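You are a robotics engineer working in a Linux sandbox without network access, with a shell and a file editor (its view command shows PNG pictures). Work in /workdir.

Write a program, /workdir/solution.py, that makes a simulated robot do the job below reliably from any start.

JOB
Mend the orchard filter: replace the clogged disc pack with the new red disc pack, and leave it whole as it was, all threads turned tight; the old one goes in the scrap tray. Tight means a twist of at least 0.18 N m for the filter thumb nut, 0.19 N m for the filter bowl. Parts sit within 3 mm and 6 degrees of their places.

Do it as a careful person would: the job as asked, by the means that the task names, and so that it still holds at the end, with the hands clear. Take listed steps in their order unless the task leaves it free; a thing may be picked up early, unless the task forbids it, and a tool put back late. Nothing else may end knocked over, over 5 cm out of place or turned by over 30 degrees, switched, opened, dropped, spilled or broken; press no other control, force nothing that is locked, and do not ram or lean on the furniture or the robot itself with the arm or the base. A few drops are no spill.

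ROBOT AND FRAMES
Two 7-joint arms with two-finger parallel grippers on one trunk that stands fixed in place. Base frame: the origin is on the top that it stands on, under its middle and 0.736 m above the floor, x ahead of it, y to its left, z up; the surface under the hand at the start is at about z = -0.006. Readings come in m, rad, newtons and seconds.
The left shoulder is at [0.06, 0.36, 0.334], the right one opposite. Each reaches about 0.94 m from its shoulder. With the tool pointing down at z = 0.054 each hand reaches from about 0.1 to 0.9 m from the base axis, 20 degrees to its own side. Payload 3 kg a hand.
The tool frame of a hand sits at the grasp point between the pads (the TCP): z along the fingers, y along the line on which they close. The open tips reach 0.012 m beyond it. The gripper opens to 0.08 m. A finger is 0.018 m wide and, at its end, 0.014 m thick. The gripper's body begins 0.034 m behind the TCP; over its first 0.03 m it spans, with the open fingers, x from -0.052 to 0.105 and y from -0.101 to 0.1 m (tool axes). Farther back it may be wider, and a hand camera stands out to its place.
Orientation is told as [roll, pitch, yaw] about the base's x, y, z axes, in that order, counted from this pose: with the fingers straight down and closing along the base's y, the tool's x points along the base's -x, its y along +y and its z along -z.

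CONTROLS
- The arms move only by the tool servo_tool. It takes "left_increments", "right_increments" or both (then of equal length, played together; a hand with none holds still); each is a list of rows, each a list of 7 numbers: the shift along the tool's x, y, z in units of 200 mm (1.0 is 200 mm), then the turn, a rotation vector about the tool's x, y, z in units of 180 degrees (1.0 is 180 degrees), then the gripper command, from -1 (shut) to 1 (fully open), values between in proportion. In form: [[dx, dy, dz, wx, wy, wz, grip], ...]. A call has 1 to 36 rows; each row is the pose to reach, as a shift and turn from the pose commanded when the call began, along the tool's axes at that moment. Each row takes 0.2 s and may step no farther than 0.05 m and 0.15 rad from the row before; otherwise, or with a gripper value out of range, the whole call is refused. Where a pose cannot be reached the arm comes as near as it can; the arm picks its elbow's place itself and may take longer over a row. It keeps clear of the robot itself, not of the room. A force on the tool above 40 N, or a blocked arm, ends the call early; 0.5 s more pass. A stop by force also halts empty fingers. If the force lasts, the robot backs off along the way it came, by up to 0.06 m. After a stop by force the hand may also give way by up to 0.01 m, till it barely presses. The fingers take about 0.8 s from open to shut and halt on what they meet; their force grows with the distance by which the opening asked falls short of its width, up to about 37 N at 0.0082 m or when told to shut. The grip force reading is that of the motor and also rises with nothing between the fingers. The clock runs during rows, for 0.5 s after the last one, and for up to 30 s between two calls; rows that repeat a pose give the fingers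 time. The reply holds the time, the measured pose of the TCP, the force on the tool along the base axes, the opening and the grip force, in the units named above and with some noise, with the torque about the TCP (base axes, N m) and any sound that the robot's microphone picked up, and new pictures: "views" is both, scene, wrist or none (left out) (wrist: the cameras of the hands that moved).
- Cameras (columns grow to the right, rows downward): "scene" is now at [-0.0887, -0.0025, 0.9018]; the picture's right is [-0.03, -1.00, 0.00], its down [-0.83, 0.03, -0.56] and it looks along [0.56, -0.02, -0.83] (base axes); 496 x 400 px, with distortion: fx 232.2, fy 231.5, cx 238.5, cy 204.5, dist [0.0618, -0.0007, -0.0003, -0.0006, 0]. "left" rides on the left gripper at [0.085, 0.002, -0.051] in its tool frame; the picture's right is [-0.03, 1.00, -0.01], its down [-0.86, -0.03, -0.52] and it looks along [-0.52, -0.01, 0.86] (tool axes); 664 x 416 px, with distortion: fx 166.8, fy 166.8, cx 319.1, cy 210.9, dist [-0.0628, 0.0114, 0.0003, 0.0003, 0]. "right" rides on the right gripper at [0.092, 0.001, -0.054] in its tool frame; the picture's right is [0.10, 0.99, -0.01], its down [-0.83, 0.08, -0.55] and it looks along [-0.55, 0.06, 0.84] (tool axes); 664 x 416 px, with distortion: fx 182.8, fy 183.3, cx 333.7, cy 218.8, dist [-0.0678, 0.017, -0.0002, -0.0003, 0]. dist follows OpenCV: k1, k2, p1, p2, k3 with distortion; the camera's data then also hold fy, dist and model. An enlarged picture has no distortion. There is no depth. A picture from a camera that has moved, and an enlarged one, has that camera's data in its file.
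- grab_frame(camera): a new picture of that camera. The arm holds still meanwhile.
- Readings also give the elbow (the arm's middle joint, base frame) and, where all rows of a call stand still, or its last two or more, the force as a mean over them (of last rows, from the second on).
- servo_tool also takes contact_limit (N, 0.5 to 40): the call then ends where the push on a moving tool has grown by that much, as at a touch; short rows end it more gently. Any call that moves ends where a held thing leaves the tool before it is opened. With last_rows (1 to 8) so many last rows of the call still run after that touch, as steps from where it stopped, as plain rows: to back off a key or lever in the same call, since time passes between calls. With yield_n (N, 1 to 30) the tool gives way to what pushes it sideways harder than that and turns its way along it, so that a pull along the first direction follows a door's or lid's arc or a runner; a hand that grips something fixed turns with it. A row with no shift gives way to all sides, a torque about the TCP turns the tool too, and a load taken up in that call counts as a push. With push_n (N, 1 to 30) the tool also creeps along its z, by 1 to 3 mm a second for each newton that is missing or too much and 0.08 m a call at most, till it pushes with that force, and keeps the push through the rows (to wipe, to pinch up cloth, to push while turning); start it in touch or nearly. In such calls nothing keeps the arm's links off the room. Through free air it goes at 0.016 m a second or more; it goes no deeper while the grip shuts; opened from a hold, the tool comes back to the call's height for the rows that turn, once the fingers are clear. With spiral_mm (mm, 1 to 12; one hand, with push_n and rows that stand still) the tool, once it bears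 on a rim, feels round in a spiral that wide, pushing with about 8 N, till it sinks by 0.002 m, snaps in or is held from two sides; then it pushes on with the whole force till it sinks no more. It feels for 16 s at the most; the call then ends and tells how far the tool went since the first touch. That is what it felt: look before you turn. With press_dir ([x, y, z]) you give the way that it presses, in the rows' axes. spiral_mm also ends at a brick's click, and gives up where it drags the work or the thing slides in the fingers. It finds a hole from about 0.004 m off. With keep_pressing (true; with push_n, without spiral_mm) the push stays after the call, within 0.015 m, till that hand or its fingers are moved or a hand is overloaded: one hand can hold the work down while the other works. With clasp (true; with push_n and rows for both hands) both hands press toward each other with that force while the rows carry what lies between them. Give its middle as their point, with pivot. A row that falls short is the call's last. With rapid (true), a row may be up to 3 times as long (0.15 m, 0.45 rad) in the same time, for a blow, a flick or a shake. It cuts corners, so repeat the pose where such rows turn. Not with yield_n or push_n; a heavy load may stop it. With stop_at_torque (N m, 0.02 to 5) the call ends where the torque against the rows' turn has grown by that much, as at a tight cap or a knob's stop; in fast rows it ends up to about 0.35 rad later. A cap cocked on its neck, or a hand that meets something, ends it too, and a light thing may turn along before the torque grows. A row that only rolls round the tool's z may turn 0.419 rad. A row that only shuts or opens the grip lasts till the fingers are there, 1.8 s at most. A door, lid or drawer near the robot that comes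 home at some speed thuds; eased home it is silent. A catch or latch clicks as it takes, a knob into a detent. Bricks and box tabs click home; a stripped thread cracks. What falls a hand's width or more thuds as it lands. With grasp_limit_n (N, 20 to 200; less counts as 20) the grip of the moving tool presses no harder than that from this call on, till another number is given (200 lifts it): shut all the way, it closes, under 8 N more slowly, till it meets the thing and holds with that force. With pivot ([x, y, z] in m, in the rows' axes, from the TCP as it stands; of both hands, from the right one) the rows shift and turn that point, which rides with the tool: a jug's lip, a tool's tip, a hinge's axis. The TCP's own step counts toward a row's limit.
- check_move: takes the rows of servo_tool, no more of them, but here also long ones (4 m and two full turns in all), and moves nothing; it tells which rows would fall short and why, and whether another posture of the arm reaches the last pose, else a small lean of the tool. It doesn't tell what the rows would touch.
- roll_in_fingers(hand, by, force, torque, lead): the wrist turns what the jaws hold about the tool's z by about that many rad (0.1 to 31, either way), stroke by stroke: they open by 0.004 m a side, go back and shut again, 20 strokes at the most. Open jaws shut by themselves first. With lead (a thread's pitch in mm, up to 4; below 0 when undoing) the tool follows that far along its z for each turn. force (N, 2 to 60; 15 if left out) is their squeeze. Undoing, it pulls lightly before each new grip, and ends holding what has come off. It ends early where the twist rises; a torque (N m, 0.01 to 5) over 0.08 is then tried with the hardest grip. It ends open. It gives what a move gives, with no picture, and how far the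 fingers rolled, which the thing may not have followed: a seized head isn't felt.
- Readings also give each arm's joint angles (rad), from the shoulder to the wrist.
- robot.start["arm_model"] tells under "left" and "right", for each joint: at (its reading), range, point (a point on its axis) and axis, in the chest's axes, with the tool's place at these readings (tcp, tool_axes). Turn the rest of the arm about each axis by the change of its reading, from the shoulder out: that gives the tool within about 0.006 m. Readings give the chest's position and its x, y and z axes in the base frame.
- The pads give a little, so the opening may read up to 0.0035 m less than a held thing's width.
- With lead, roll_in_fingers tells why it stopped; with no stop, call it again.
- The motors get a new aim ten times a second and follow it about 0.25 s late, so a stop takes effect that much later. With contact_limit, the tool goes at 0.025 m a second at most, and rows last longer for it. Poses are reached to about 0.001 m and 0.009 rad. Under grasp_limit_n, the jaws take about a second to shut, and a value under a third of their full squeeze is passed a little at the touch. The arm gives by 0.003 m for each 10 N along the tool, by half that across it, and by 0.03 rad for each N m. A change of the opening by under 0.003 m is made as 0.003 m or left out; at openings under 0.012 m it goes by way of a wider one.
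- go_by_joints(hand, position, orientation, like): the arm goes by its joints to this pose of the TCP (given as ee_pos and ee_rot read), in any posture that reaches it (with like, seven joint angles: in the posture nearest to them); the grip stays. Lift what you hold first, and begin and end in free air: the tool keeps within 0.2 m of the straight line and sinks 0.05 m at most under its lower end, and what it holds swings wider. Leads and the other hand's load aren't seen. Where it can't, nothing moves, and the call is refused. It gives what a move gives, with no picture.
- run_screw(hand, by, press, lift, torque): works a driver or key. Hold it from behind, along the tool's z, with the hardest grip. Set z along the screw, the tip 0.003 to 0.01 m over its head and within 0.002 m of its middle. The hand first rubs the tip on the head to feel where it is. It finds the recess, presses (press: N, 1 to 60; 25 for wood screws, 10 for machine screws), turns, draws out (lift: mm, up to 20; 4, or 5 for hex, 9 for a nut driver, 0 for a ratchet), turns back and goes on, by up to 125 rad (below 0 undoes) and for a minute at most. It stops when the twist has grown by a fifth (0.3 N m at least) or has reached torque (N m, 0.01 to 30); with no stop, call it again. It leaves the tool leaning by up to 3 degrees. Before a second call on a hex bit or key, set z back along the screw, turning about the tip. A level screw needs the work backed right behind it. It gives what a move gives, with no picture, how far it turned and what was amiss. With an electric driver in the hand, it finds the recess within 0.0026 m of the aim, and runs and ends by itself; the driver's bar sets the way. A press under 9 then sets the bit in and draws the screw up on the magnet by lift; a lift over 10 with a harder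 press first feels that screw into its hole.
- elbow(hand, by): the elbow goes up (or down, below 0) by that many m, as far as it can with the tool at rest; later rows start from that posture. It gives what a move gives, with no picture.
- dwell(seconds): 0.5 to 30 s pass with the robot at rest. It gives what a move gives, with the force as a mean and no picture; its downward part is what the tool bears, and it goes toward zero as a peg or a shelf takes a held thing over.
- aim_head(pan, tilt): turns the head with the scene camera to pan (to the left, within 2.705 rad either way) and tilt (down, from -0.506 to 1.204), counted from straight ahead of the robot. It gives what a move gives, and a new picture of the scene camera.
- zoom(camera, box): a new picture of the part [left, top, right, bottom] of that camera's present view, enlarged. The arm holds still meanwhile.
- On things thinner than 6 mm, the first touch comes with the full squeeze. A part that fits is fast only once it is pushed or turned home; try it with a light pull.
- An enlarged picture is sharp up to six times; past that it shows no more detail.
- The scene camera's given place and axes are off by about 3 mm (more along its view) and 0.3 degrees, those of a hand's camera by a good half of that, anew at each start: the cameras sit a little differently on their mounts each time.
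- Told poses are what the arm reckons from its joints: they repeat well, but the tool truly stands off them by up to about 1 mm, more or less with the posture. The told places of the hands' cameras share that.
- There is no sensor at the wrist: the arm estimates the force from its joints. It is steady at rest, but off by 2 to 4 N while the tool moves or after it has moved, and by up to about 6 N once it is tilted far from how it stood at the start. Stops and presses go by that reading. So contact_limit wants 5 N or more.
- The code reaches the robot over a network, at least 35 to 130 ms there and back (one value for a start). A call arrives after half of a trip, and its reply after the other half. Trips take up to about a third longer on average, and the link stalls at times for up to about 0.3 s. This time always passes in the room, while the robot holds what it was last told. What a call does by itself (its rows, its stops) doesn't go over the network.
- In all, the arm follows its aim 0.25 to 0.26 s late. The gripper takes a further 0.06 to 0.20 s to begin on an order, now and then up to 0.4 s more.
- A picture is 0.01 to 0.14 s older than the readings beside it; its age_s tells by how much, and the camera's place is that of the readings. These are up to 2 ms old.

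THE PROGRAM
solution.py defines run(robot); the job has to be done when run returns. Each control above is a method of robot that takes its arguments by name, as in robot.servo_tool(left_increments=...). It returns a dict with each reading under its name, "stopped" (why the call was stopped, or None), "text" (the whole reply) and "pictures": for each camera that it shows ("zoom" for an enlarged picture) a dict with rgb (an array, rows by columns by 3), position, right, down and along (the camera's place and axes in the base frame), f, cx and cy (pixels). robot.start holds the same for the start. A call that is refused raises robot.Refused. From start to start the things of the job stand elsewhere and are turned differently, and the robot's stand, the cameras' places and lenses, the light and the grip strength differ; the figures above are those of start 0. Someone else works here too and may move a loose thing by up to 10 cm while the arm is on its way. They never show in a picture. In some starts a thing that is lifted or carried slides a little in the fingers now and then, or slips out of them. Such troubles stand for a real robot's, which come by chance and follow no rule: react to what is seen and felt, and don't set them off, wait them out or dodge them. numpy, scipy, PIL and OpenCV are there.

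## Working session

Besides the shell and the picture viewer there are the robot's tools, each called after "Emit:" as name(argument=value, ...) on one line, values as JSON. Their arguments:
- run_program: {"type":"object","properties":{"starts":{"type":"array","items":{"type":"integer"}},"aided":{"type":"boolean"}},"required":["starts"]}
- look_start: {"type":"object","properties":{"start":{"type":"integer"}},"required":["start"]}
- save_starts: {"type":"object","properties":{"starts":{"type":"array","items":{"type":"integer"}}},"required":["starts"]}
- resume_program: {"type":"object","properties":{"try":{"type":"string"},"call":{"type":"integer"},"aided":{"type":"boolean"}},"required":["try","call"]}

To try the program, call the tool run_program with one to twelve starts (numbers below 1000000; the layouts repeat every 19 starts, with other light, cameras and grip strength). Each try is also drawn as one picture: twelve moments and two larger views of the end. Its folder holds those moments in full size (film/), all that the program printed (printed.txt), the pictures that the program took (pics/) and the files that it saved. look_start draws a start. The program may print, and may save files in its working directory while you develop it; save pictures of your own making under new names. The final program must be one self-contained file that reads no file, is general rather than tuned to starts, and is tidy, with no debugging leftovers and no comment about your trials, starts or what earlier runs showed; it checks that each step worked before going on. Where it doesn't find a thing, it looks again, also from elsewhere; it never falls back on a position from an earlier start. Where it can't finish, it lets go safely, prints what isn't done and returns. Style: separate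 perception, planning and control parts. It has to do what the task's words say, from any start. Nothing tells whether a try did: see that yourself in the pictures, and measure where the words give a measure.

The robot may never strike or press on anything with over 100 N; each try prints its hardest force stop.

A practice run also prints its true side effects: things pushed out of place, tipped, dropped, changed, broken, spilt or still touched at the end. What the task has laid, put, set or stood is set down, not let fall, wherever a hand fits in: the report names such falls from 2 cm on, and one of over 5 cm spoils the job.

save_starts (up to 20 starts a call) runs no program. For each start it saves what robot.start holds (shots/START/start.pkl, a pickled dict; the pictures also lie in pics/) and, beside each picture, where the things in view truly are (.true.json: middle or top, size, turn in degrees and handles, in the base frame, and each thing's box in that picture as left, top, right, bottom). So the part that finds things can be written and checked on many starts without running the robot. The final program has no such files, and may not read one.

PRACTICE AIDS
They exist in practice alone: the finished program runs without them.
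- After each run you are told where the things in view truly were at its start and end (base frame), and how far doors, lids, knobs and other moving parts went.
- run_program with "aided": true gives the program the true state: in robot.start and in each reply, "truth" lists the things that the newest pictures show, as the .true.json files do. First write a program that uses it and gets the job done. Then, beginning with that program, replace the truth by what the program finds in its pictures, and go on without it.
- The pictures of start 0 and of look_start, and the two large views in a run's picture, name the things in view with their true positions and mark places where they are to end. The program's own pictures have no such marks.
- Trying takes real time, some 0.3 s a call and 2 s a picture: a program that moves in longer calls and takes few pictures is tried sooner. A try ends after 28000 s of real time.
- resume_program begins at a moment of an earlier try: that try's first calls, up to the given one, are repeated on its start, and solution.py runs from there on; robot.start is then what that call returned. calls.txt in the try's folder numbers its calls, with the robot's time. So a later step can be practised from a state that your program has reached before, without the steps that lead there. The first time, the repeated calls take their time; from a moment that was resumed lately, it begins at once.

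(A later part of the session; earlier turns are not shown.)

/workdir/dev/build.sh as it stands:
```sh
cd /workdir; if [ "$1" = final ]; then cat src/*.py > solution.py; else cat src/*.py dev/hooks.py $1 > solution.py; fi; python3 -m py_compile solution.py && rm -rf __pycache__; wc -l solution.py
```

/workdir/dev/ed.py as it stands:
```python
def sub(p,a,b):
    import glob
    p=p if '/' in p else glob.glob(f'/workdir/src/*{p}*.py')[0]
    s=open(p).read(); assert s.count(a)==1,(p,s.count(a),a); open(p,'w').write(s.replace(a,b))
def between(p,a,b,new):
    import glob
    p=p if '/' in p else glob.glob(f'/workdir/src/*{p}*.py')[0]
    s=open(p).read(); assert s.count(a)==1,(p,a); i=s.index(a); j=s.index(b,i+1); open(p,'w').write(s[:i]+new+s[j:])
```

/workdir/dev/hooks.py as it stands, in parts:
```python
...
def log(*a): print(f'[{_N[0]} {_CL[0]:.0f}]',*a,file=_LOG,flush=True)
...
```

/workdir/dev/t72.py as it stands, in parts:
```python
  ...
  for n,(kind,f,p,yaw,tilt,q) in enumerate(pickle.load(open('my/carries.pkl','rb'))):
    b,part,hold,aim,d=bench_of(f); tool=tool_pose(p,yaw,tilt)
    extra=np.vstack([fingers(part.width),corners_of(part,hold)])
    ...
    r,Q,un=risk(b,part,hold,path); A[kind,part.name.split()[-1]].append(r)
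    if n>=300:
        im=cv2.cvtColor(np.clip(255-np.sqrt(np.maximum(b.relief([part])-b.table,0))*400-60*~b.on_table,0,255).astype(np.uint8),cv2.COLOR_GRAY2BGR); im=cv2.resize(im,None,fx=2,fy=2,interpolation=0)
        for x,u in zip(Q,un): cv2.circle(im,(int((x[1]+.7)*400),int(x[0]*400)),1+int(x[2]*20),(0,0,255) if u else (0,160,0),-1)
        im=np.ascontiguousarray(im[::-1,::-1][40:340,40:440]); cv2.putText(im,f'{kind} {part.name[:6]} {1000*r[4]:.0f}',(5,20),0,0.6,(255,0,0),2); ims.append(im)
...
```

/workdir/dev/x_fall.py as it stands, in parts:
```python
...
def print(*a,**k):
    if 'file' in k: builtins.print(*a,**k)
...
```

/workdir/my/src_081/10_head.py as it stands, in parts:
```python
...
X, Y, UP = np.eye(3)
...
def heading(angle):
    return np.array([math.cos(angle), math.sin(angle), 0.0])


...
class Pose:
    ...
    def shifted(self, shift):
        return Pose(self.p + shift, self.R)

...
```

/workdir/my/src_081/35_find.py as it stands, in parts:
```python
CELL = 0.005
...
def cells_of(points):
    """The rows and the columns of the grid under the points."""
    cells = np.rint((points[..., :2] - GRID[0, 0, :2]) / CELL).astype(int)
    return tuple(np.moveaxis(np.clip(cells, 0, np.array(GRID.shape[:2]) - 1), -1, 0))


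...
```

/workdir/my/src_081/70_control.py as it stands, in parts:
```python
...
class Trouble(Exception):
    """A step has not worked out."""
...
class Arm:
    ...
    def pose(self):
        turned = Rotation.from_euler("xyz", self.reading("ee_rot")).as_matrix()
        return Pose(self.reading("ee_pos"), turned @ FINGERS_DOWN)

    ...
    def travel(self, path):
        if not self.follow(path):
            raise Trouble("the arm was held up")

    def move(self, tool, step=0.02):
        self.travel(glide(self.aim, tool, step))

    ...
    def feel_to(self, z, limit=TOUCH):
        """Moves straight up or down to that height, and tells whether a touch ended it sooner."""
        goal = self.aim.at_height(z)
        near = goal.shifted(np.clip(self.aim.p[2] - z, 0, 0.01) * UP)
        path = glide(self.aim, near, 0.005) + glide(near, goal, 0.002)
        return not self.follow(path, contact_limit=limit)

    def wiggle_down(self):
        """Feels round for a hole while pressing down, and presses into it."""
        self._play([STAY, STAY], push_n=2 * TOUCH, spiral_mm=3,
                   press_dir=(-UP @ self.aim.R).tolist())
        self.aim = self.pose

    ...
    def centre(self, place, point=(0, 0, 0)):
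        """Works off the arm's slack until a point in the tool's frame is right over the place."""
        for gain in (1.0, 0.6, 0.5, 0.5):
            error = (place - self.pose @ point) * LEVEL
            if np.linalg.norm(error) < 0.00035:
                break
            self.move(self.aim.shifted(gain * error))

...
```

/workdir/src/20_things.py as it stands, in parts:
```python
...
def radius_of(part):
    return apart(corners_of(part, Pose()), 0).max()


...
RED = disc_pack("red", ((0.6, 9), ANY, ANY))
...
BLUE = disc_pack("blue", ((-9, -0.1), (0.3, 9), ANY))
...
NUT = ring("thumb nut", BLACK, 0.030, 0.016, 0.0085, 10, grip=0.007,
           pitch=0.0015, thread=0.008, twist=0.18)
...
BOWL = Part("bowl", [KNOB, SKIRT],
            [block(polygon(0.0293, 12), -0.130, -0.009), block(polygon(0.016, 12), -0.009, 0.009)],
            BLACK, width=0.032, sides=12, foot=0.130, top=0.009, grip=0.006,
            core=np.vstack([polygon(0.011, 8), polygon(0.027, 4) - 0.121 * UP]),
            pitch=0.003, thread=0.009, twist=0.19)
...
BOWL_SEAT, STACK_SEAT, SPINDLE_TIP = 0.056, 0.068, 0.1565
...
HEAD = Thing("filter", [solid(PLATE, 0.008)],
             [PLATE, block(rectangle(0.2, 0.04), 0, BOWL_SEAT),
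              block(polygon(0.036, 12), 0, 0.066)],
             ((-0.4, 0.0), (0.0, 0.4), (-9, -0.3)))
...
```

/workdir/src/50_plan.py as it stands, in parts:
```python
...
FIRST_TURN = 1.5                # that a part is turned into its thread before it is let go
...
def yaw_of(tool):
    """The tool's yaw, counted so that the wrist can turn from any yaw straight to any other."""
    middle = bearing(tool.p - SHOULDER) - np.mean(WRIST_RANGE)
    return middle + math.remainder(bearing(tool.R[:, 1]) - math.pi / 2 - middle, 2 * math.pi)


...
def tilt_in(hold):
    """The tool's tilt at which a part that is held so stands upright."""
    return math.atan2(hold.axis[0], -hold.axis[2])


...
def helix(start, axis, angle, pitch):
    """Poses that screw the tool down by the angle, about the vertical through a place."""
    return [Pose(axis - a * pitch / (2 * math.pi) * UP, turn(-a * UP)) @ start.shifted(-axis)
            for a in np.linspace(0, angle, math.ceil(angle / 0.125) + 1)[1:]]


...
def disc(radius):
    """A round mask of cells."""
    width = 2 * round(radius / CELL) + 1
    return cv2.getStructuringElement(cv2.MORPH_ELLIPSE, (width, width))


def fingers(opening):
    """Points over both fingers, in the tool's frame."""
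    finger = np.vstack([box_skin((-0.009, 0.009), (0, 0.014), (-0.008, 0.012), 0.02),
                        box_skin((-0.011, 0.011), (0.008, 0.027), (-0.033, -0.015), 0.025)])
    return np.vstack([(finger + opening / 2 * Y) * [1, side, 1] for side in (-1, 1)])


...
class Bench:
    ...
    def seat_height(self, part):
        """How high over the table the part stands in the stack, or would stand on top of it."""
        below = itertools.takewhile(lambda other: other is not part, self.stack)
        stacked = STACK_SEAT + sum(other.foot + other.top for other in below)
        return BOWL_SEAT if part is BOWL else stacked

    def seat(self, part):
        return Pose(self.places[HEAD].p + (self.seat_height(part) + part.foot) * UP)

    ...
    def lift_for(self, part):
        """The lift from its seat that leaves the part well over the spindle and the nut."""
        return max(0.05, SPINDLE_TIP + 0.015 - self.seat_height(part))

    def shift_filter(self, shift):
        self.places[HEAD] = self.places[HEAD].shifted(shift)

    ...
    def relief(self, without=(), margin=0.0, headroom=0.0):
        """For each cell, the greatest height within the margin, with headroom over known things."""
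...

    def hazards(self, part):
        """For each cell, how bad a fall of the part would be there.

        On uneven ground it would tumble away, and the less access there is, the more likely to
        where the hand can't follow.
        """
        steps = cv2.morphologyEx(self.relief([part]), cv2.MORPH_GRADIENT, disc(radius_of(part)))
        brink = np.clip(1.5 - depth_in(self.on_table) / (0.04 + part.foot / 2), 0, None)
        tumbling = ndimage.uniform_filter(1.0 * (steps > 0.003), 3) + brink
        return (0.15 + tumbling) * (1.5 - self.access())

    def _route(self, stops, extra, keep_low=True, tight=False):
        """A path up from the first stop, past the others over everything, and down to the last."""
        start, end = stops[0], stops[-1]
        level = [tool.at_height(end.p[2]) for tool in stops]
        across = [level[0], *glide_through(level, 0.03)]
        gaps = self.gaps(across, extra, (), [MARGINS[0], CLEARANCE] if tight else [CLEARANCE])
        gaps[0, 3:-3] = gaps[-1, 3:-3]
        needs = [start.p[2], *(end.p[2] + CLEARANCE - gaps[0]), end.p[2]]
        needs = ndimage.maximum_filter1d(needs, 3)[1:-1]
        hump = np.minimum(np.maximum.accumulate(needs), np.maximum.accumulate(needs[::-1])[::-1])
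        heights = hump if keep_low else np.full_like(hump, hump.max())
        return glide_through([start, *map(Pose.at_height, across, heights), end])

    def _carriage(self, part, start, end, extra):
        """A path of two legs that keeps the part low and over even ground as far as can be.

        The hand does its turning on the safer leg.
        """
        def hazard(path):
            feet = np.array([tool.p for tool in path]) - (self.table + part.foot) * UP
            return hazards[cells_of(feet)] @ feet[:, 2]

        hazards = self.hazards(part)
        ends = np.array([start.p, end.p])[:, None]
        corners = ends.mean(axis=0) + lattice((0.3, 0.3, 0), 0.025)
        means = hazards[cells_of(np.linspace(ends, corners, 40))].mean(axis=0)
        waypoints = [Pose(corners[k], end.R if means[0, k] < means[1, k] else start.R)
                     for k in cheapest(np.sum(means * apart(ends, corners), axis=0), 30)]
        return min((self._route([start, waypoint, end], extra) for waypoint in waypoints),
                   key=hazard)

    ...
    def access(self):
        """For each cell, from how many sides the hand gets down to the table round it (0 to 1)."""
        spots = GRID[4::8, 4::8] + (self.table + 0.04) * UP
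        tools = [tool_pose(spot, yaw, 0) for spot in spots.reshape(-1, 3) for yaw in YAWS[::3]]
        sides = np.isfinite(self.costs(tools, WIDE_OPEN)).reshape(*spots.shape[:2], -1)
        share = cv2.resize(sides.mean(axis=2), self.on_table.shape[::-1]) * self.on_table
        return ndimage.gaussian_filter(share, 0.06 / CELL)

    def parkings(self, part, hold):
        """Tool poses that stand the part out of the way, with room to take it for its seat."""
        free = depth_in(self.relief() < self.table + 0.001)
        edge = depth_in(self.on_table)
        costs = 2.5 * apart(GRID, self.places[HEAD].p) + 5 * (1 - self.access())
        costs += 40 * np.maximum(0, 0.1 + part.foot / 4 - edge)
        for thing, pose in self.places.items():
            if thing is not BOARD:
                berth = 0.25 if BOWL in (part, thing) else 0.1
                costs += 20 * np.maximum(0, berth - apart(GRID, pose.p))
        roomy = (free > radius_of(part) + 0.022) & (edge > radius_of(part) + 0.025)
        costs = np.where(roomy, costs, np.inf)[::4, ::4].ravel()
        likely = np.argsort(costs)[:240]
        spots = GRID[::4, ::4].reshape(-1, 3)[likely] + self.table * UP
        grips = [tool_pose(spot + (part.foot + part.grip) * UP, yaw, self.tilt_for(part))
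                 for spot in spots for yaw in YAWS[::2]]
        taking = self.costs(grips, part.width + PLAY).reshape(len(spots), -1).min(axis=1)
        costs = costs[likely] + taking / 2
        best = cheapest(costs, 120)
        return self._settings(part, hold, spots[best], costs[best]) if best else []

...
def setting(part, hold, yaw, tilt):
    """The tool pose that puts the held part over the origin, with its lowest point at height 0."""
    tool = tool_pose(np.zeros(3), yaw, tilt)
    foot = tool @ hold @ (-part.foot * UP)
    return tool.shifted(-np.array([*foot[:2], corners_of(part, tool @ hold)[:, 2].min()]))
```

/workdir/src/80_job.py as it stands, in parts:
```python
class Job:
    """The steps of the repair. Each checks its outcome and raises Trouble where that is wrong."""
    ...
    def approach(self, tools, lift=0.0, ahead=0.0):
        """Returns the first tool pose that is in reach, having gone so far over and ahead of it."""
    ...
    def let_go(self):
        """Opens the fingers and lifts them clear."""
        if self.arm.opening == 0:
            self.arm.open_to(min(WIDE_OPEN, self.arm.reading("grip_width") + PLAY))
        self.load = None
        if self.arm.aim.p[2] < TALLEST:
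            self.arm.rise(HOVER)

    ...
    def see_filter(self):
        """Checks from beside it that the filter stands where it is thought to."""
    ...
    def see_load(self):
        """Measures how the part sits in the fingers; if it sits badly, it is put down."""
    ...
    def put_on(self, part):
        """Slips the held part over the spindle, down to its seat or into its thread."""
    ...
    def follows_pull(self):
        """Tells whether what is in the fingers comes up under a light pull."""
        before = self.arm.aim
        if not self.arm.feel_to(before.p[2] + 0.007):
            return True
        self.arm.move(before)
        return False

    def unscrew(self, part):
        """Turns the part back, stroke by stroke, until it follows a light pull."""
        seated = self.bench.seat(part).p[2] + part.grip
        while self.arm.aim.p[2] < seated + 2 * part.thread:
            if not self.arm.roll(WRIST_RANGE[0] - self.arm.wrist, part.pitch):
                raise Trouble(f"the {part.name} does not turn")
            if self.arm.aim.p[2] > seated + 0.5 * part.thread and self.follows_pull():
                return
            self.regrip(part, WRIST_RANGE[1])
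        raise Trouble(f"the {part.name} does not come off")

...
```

View /workdir/my/m.png

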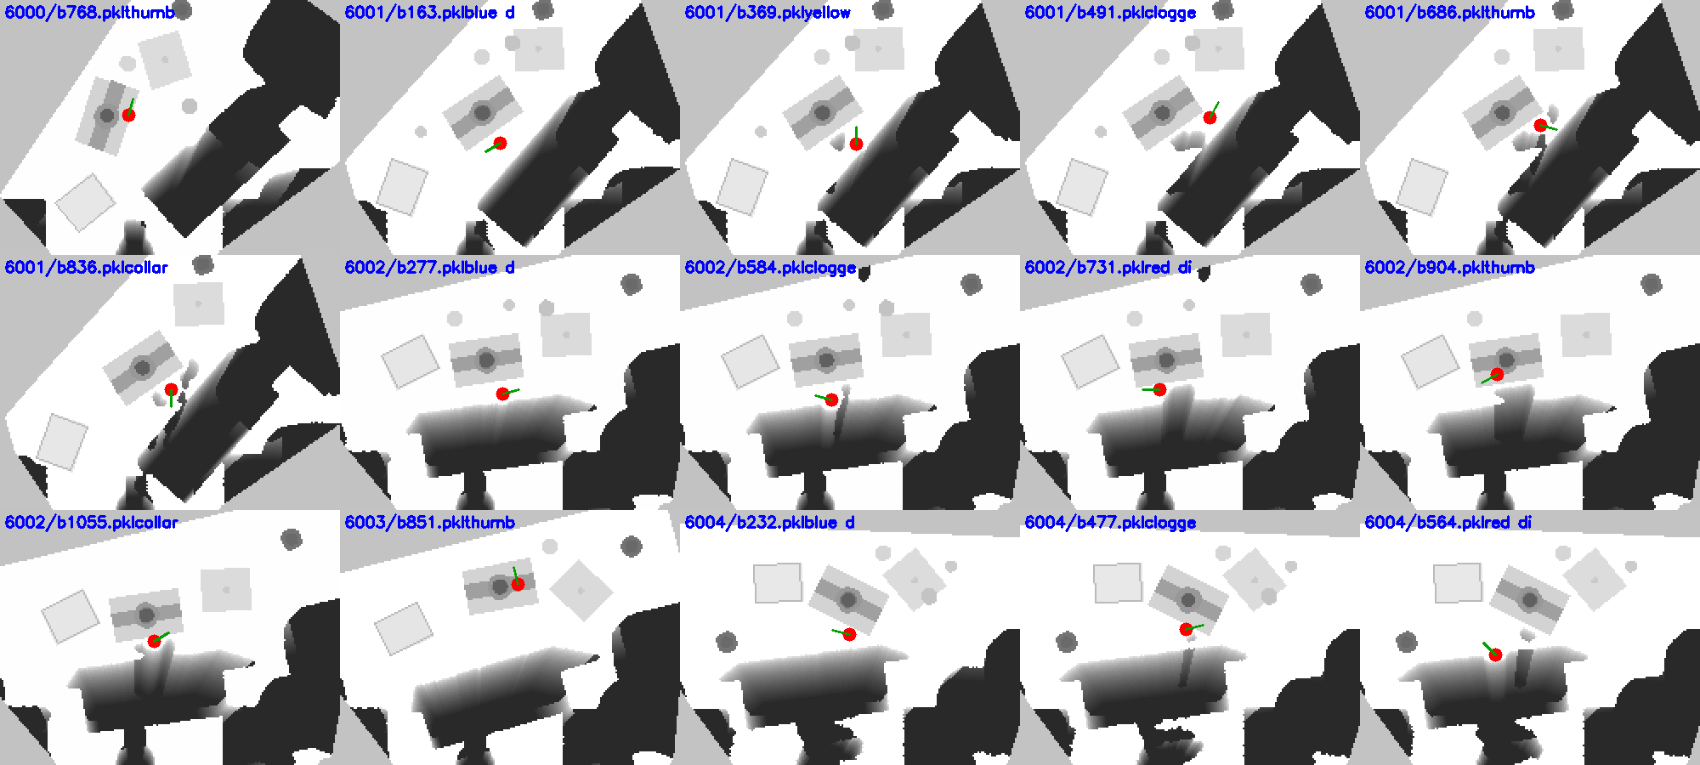

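```bash
cd /workdir && python3 - <<'E'
exec(open('/workdir/dev/ed.py').read())
between('plan','    def hazards(self','    def _route(self','''    def hazards(self, part):
        """For each cell, roughly the odds of losing the part for good if it falls there.

        It may land where the hand can't get at it, and from uneven ground it tumbles anywhere.
        """
        steps = cv2.morphologyEx(self.relief([part]), cv2.MORPH_GRADIENT, disc(radius_of(part)))
        shut_in = np.clip(1 - self.access() / 0.25, 0, 1)
        return 0.05 + blurred(shut_in, 0.02 + part.foot / 3) + 0.4 * blurred(steps > 0.003, CELL)

''')
sub('plan','''        share = cv2.resize(sides.mean(axis=2), self.on_table.shape[::-1]) * self.on_table
        return ndimage.gaussian_filter(share, 0.06 / CELL)
''','''        return cv2.resize(sides.mean(axis=2), self.on_table.shape[::-1]) * self.on_table
''')
sub('plan','5 * (1 - self.access())','5 * (1 - blurred(self.access(), 0.06))')
sub('plan','''def fingers(opening):''','''def blurred(cells, spread):
    return ndimage.gaussian_filter(cells.astype(float), spread / CELL)


def fingers(opening):''')
sub('plan','return hazards[cells_of(feet)] @ feet[:, 2]','return hazards[cells_of(feet)] @ (feet[:, 2] + 0.1)')
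sub('plan','keeps the part low and over even ground as far as can be','keeps the part low and over even, open ground as far as can be')
E
sed -i "s/        for x,u in zip(Q,un)/        im[...,1]=im[...,1]*(1-np.clip(cv2.resize(b.hazards(part),None,fx=2,fy=2)*0.4,0,1))\n        for x,u in zip(Q,un)/; s/    b,part,hold,aim,d=bench_of(f);/    if n<100 or n%10: continue\n    b,part,hold,aim,d=bench_of(f);/; s/if n>=300:/if 1:/" dev/t72.py; python3 dev/t72.py
```

```text
('park', 'bowl') 4 [ 34. 187. 560. 158. 135. 131.]
('park', 'collar') 2 [ 20. 178. 423. 182. 141. 125.]
('park', 'nut') 4 [ 32. 190. 398.  75.  66. 157.]
('park', 'pack') 6 [ 23. 182. 407.  98.  90. 163.]
('put_on', 'bowl') 4 [ 26. 186. 530. 154. 135. 134.]
('put_on', 'collar') 1 [ 28. 190. 316. 104.  87. 123.]
('put_on', 'nut') 3 [ 20. 197. 396.  81.  75. 195.]
('put_on', 'pack') 6 [ 23. 182. 444. 161. 124. 165.]
```

View /workdir/my/m.png

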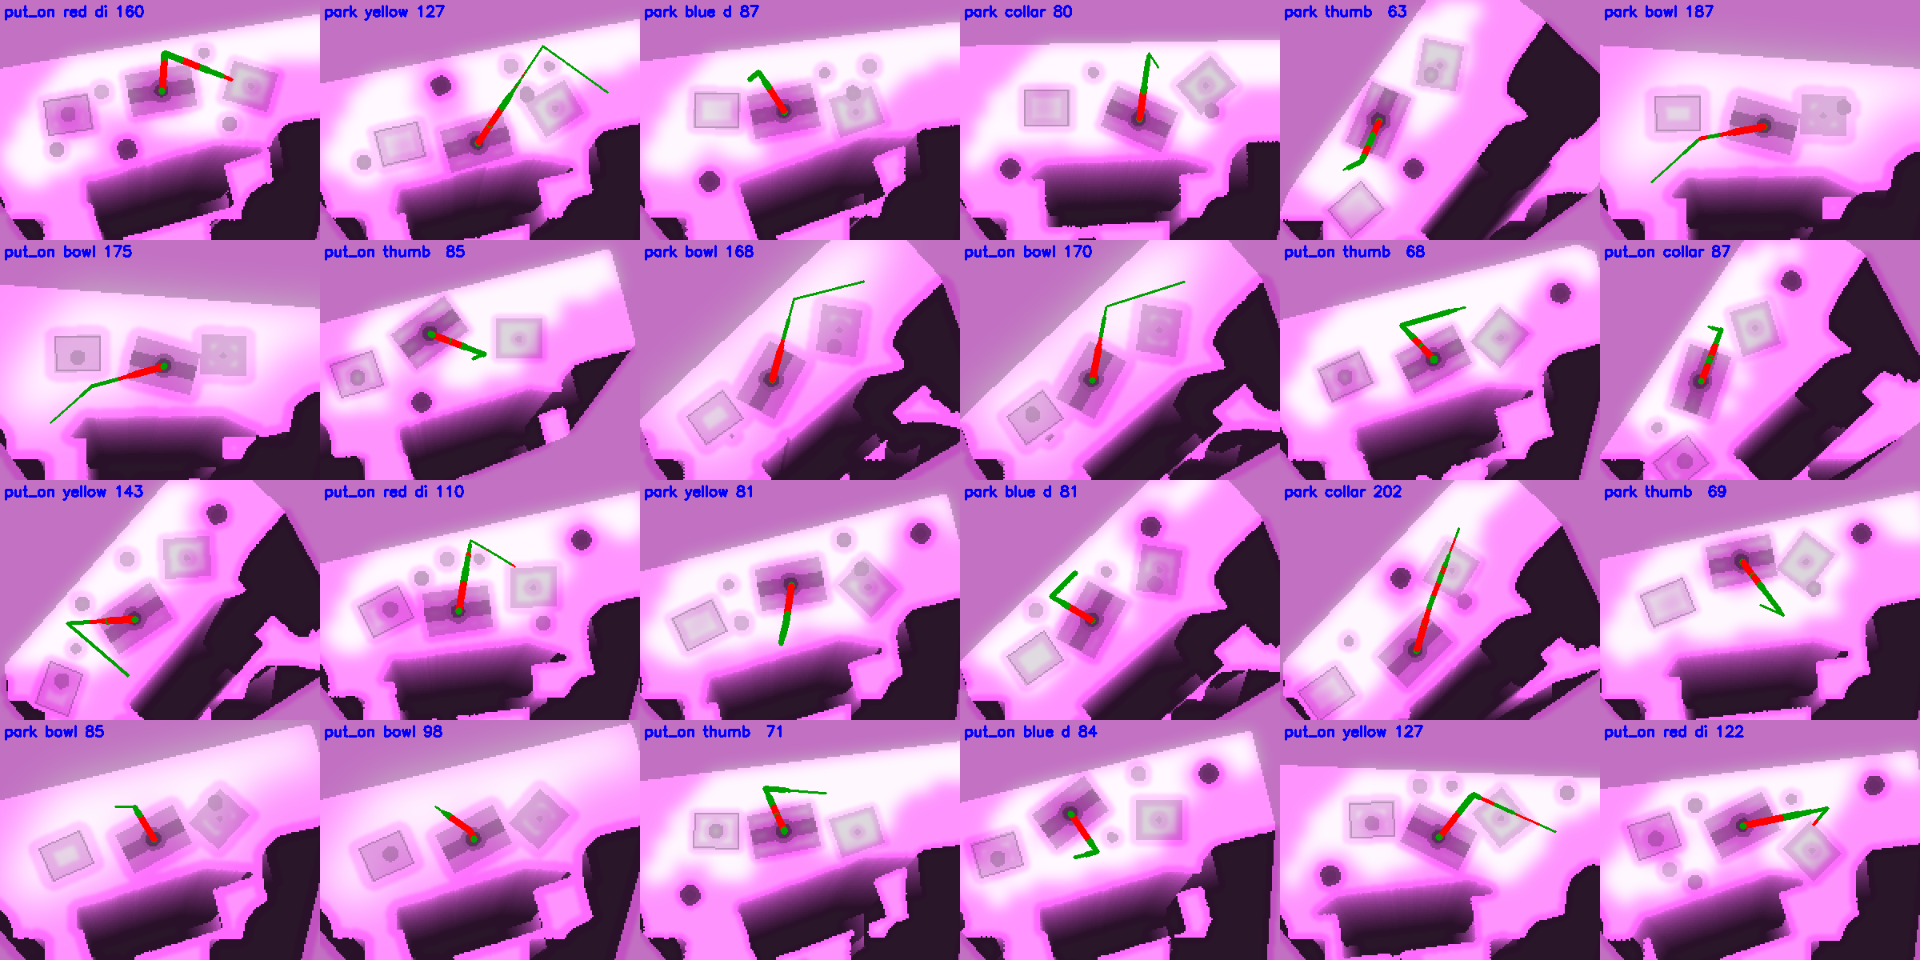

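```bash
cd /workdir && diff -rq src my/src_081; grep -n "access()" src/*.py; grep -n "def see_filter" -A 15 src/80_job.py; grep -n "def put_on" -A 27 src/80_job.py
```

```text
Files src/20_things.py and my/src_081/20_things.py differ
Files src/50_plan.py and my/src_081/50_plan.py differ
Files src/80_job.py and my/src_081/80_job.py differ
src/50_plan.py:274:        shut_in = np.clip(1 - self.access() / 0.25, 0, 1)
src/50_plan.py:351:        room = self.access()[cells_of(middle_of(part, pose) + shifts)]
src/50_plan.py:390:        costs = 2.5 * apart(GRID, self.places[HEAD].p) + 5 * (1 - blurred(self.access(), 0.06))
161:    def see_filter(self):
162-        """Checks from beside it that the filter stands where it is thought to."""
163-        head = self.bench.places[HEAD]
164-        picture = self.eyes.from_hand(around(head.p + SPINDLE_TIP * UP, 0.03))
165-        if self.bench.stack:
166-            top = self.bench.stack[-1]
167-            pose = find_upright(picture, top, self.bench.seat(top).p, 0.009)
168-        else:
169-            pose = find_spindle(picture, head)
170-        if pose is None:
171-            self.survey()
172-            raise Trouble("the filter is not where it stood")
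173-        if apart(pose.p, head.p) > 0.0025:
174-            self.bench.shift_filter((pose.p - head.p) * LEVEL)
175-
176-    def see_load(self):
428:    def put_on(self, part):
429-        """Slips the held part over the spindle, down to its seat or into its thread."""
430-        fittings = self.bench.fittings(part, self.hold)
431-        self.approach(fittings, self.bench.lift_for(part) + 0.01, ahead=0.06)
432-        self.see_filter()
433-        foot = self.bench.seat(part).p - part.foot * UP
434-        over_tip = (SPINDLE_TIP + 0.008 - self.bench.seat_height(part)) * UP
435-        tool = setting(part, self.hold, yaw_of(self.arm.aim), tilt_in(self.hold)).shifted(foot)
436-        self.arm.move(tool.at_height(self.arm.aim.p[2]))
437-        self.see_load()
438-        tool = setting(part, self.hold, yaw_of(self.arm.aim), tilt_in(self.hold)).shifted(foot)
439-        self.arm.move(tool.shifted(over_tip), 0.008)
440-        self.arm.centre(foot, self.hold @ (-part.foot * UP))
441-        depth = tool.p[2] + part.thread
442-        self.arm.feel_to(depth - 0.005)
443-        if self.arm.pose.p[2] > depth + 0.0015:
444-            self.arm.wiggle_down()
445-        if self.arm.pose.p[2] > depth + 0.0025:
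446-            raise Trouble(f"the {part.name} caught on its way down")
447-        if part.pitch:
448-            self.arm.travel(helix(self.arm.aim, self.arm.aim @ self.hold.p, FIRST_TURN, part.pitch))
449-            if self.follows_pull():
450-                raise Trouble(f"the {part.name} has not taken its thread")
451-        self.bench.stack.append(part)
452-        self.let_go()
453-
454-    # ---- the threads ----
455-
```

```bash
cd /workdir && python3 - <<'E'
exec(open('/workdir/dev/ed.py').read())
sub('plan','room = self.access()[cells_of(','room = blurred(self.access(), 0.06)[cells_of(')
sub('plan','blurred(shut_in, 0.02 + part.foot / 3)','blurred(shut_in, 0.025 + part.foot / 3)')
between('job','    def put_on(self','    # ---- the threads ----','''    def put_on(self, part):
        """Puts the held part on the filter. After a miss it looks whether the filter has moved."""
        fittings, lift = self.bench.fittings(part, self.hold), self.bench.lift_for(part) + 0.01
        self.approach(fittings, lift)
        self.see_load()
        if not (self.lower_onto_spindle(part) and self.start_thread(part)):
            self.approach(fittings, lift, ahead=0.06)
            self.see_filter()
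            raise Trouble(f"the {part.name} did not find its seat")
        self.bench.stack.append(part)
        self.let_go()

    def lower_onto_spindle(self, part):
        """Tells whether the part has come to rest on its seat, or on the start of its thread."""
        foot = self.bench.seat(part).p - part.foot * UP
        over_tip = (SPINDLE_TIP + 0.008 - self.bench.seat_height(part)) * UP
        tool = setting(part, self.hold, yaw_of(self.arm.aim), tilt_in(self.hold)).shifted(foot)
        self.arm.move(tool.shifted(over_tip), 0.008)
        self.arm.centre(foot, self.hold @ (-part.foot * UP))
        depth = tool.p[2] + part.thread
        touched = any(self.arm.feel_to(depth - beyond) for beyond in (0.005, 0.01))
        if self.arm.pose.p[2] > depth + 0.0015:
            self.arm.wiggle_down()
        return touched and self.arm.pose.p[2] < depth + 0.0025

''')
sub('job','''    def unscrew(self, part):''','''    def start_thread(self, part):
        """Turns the part into its thread, if it has one, and tells whether it may be let go."""
        if not part.pitch:
            return True
        self.arm.travel(helix(self.arm.aim, self.arm.aim @ self.hold.p, FIRST_TURN, part.pitch))
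        return not self.follows_pull()

    def unscrew(self, part):''')
E
awk 'length>100{print FILENAME": "$0}' src/*.py
cat > dev/x_shift.py <<'E'
# on odd-looking starts, spoil the believed place of the filter before the first put_on of some parts
_po=Job.put_on; _DONE=set()
def _po2(s,part):
    if s.bench.places[HEAD].p[1]>0.04 or _DONE:
        e={RED:0.014,BLUE:0.035,NUT:0.006,BOWL:0.008}.get(part)
        if e and part not in _DONE:
            _DONE.add(part); s.bench.shift_filter(e*heading(len(_DONE)*1.7)); log('INJECT shift',e)
    return _po(s,part)
Job.put_on=_po2
E
cat dev/x_quick.py | head -20; sh dev/build.sh "dev/x_quick.py dev/x_shift.py"; python3 -c "
for s in (2025,2029,2030,2035,6006,6007): print(s,s%19)"
```

```text
_S={}
_rec=Job.recover
def _rec2(s,t):
    _S['lost']=_S.get('lost',0)+1 if 'not to be found' in str(t) else 0
    if _S['lost']>=2: raise ValueError('gave up')
    _rec(s,t)
Job.recover=_rec2
def run(robot):
    try: _run(_Proxy(robot))
    except Exception: log(traceback.format_exc()); print('END',traceback.format_exc()[-60:])
2027 solution.py
2025 11
2029 15
2030 16
2035 2
6006 2
6007 3
```

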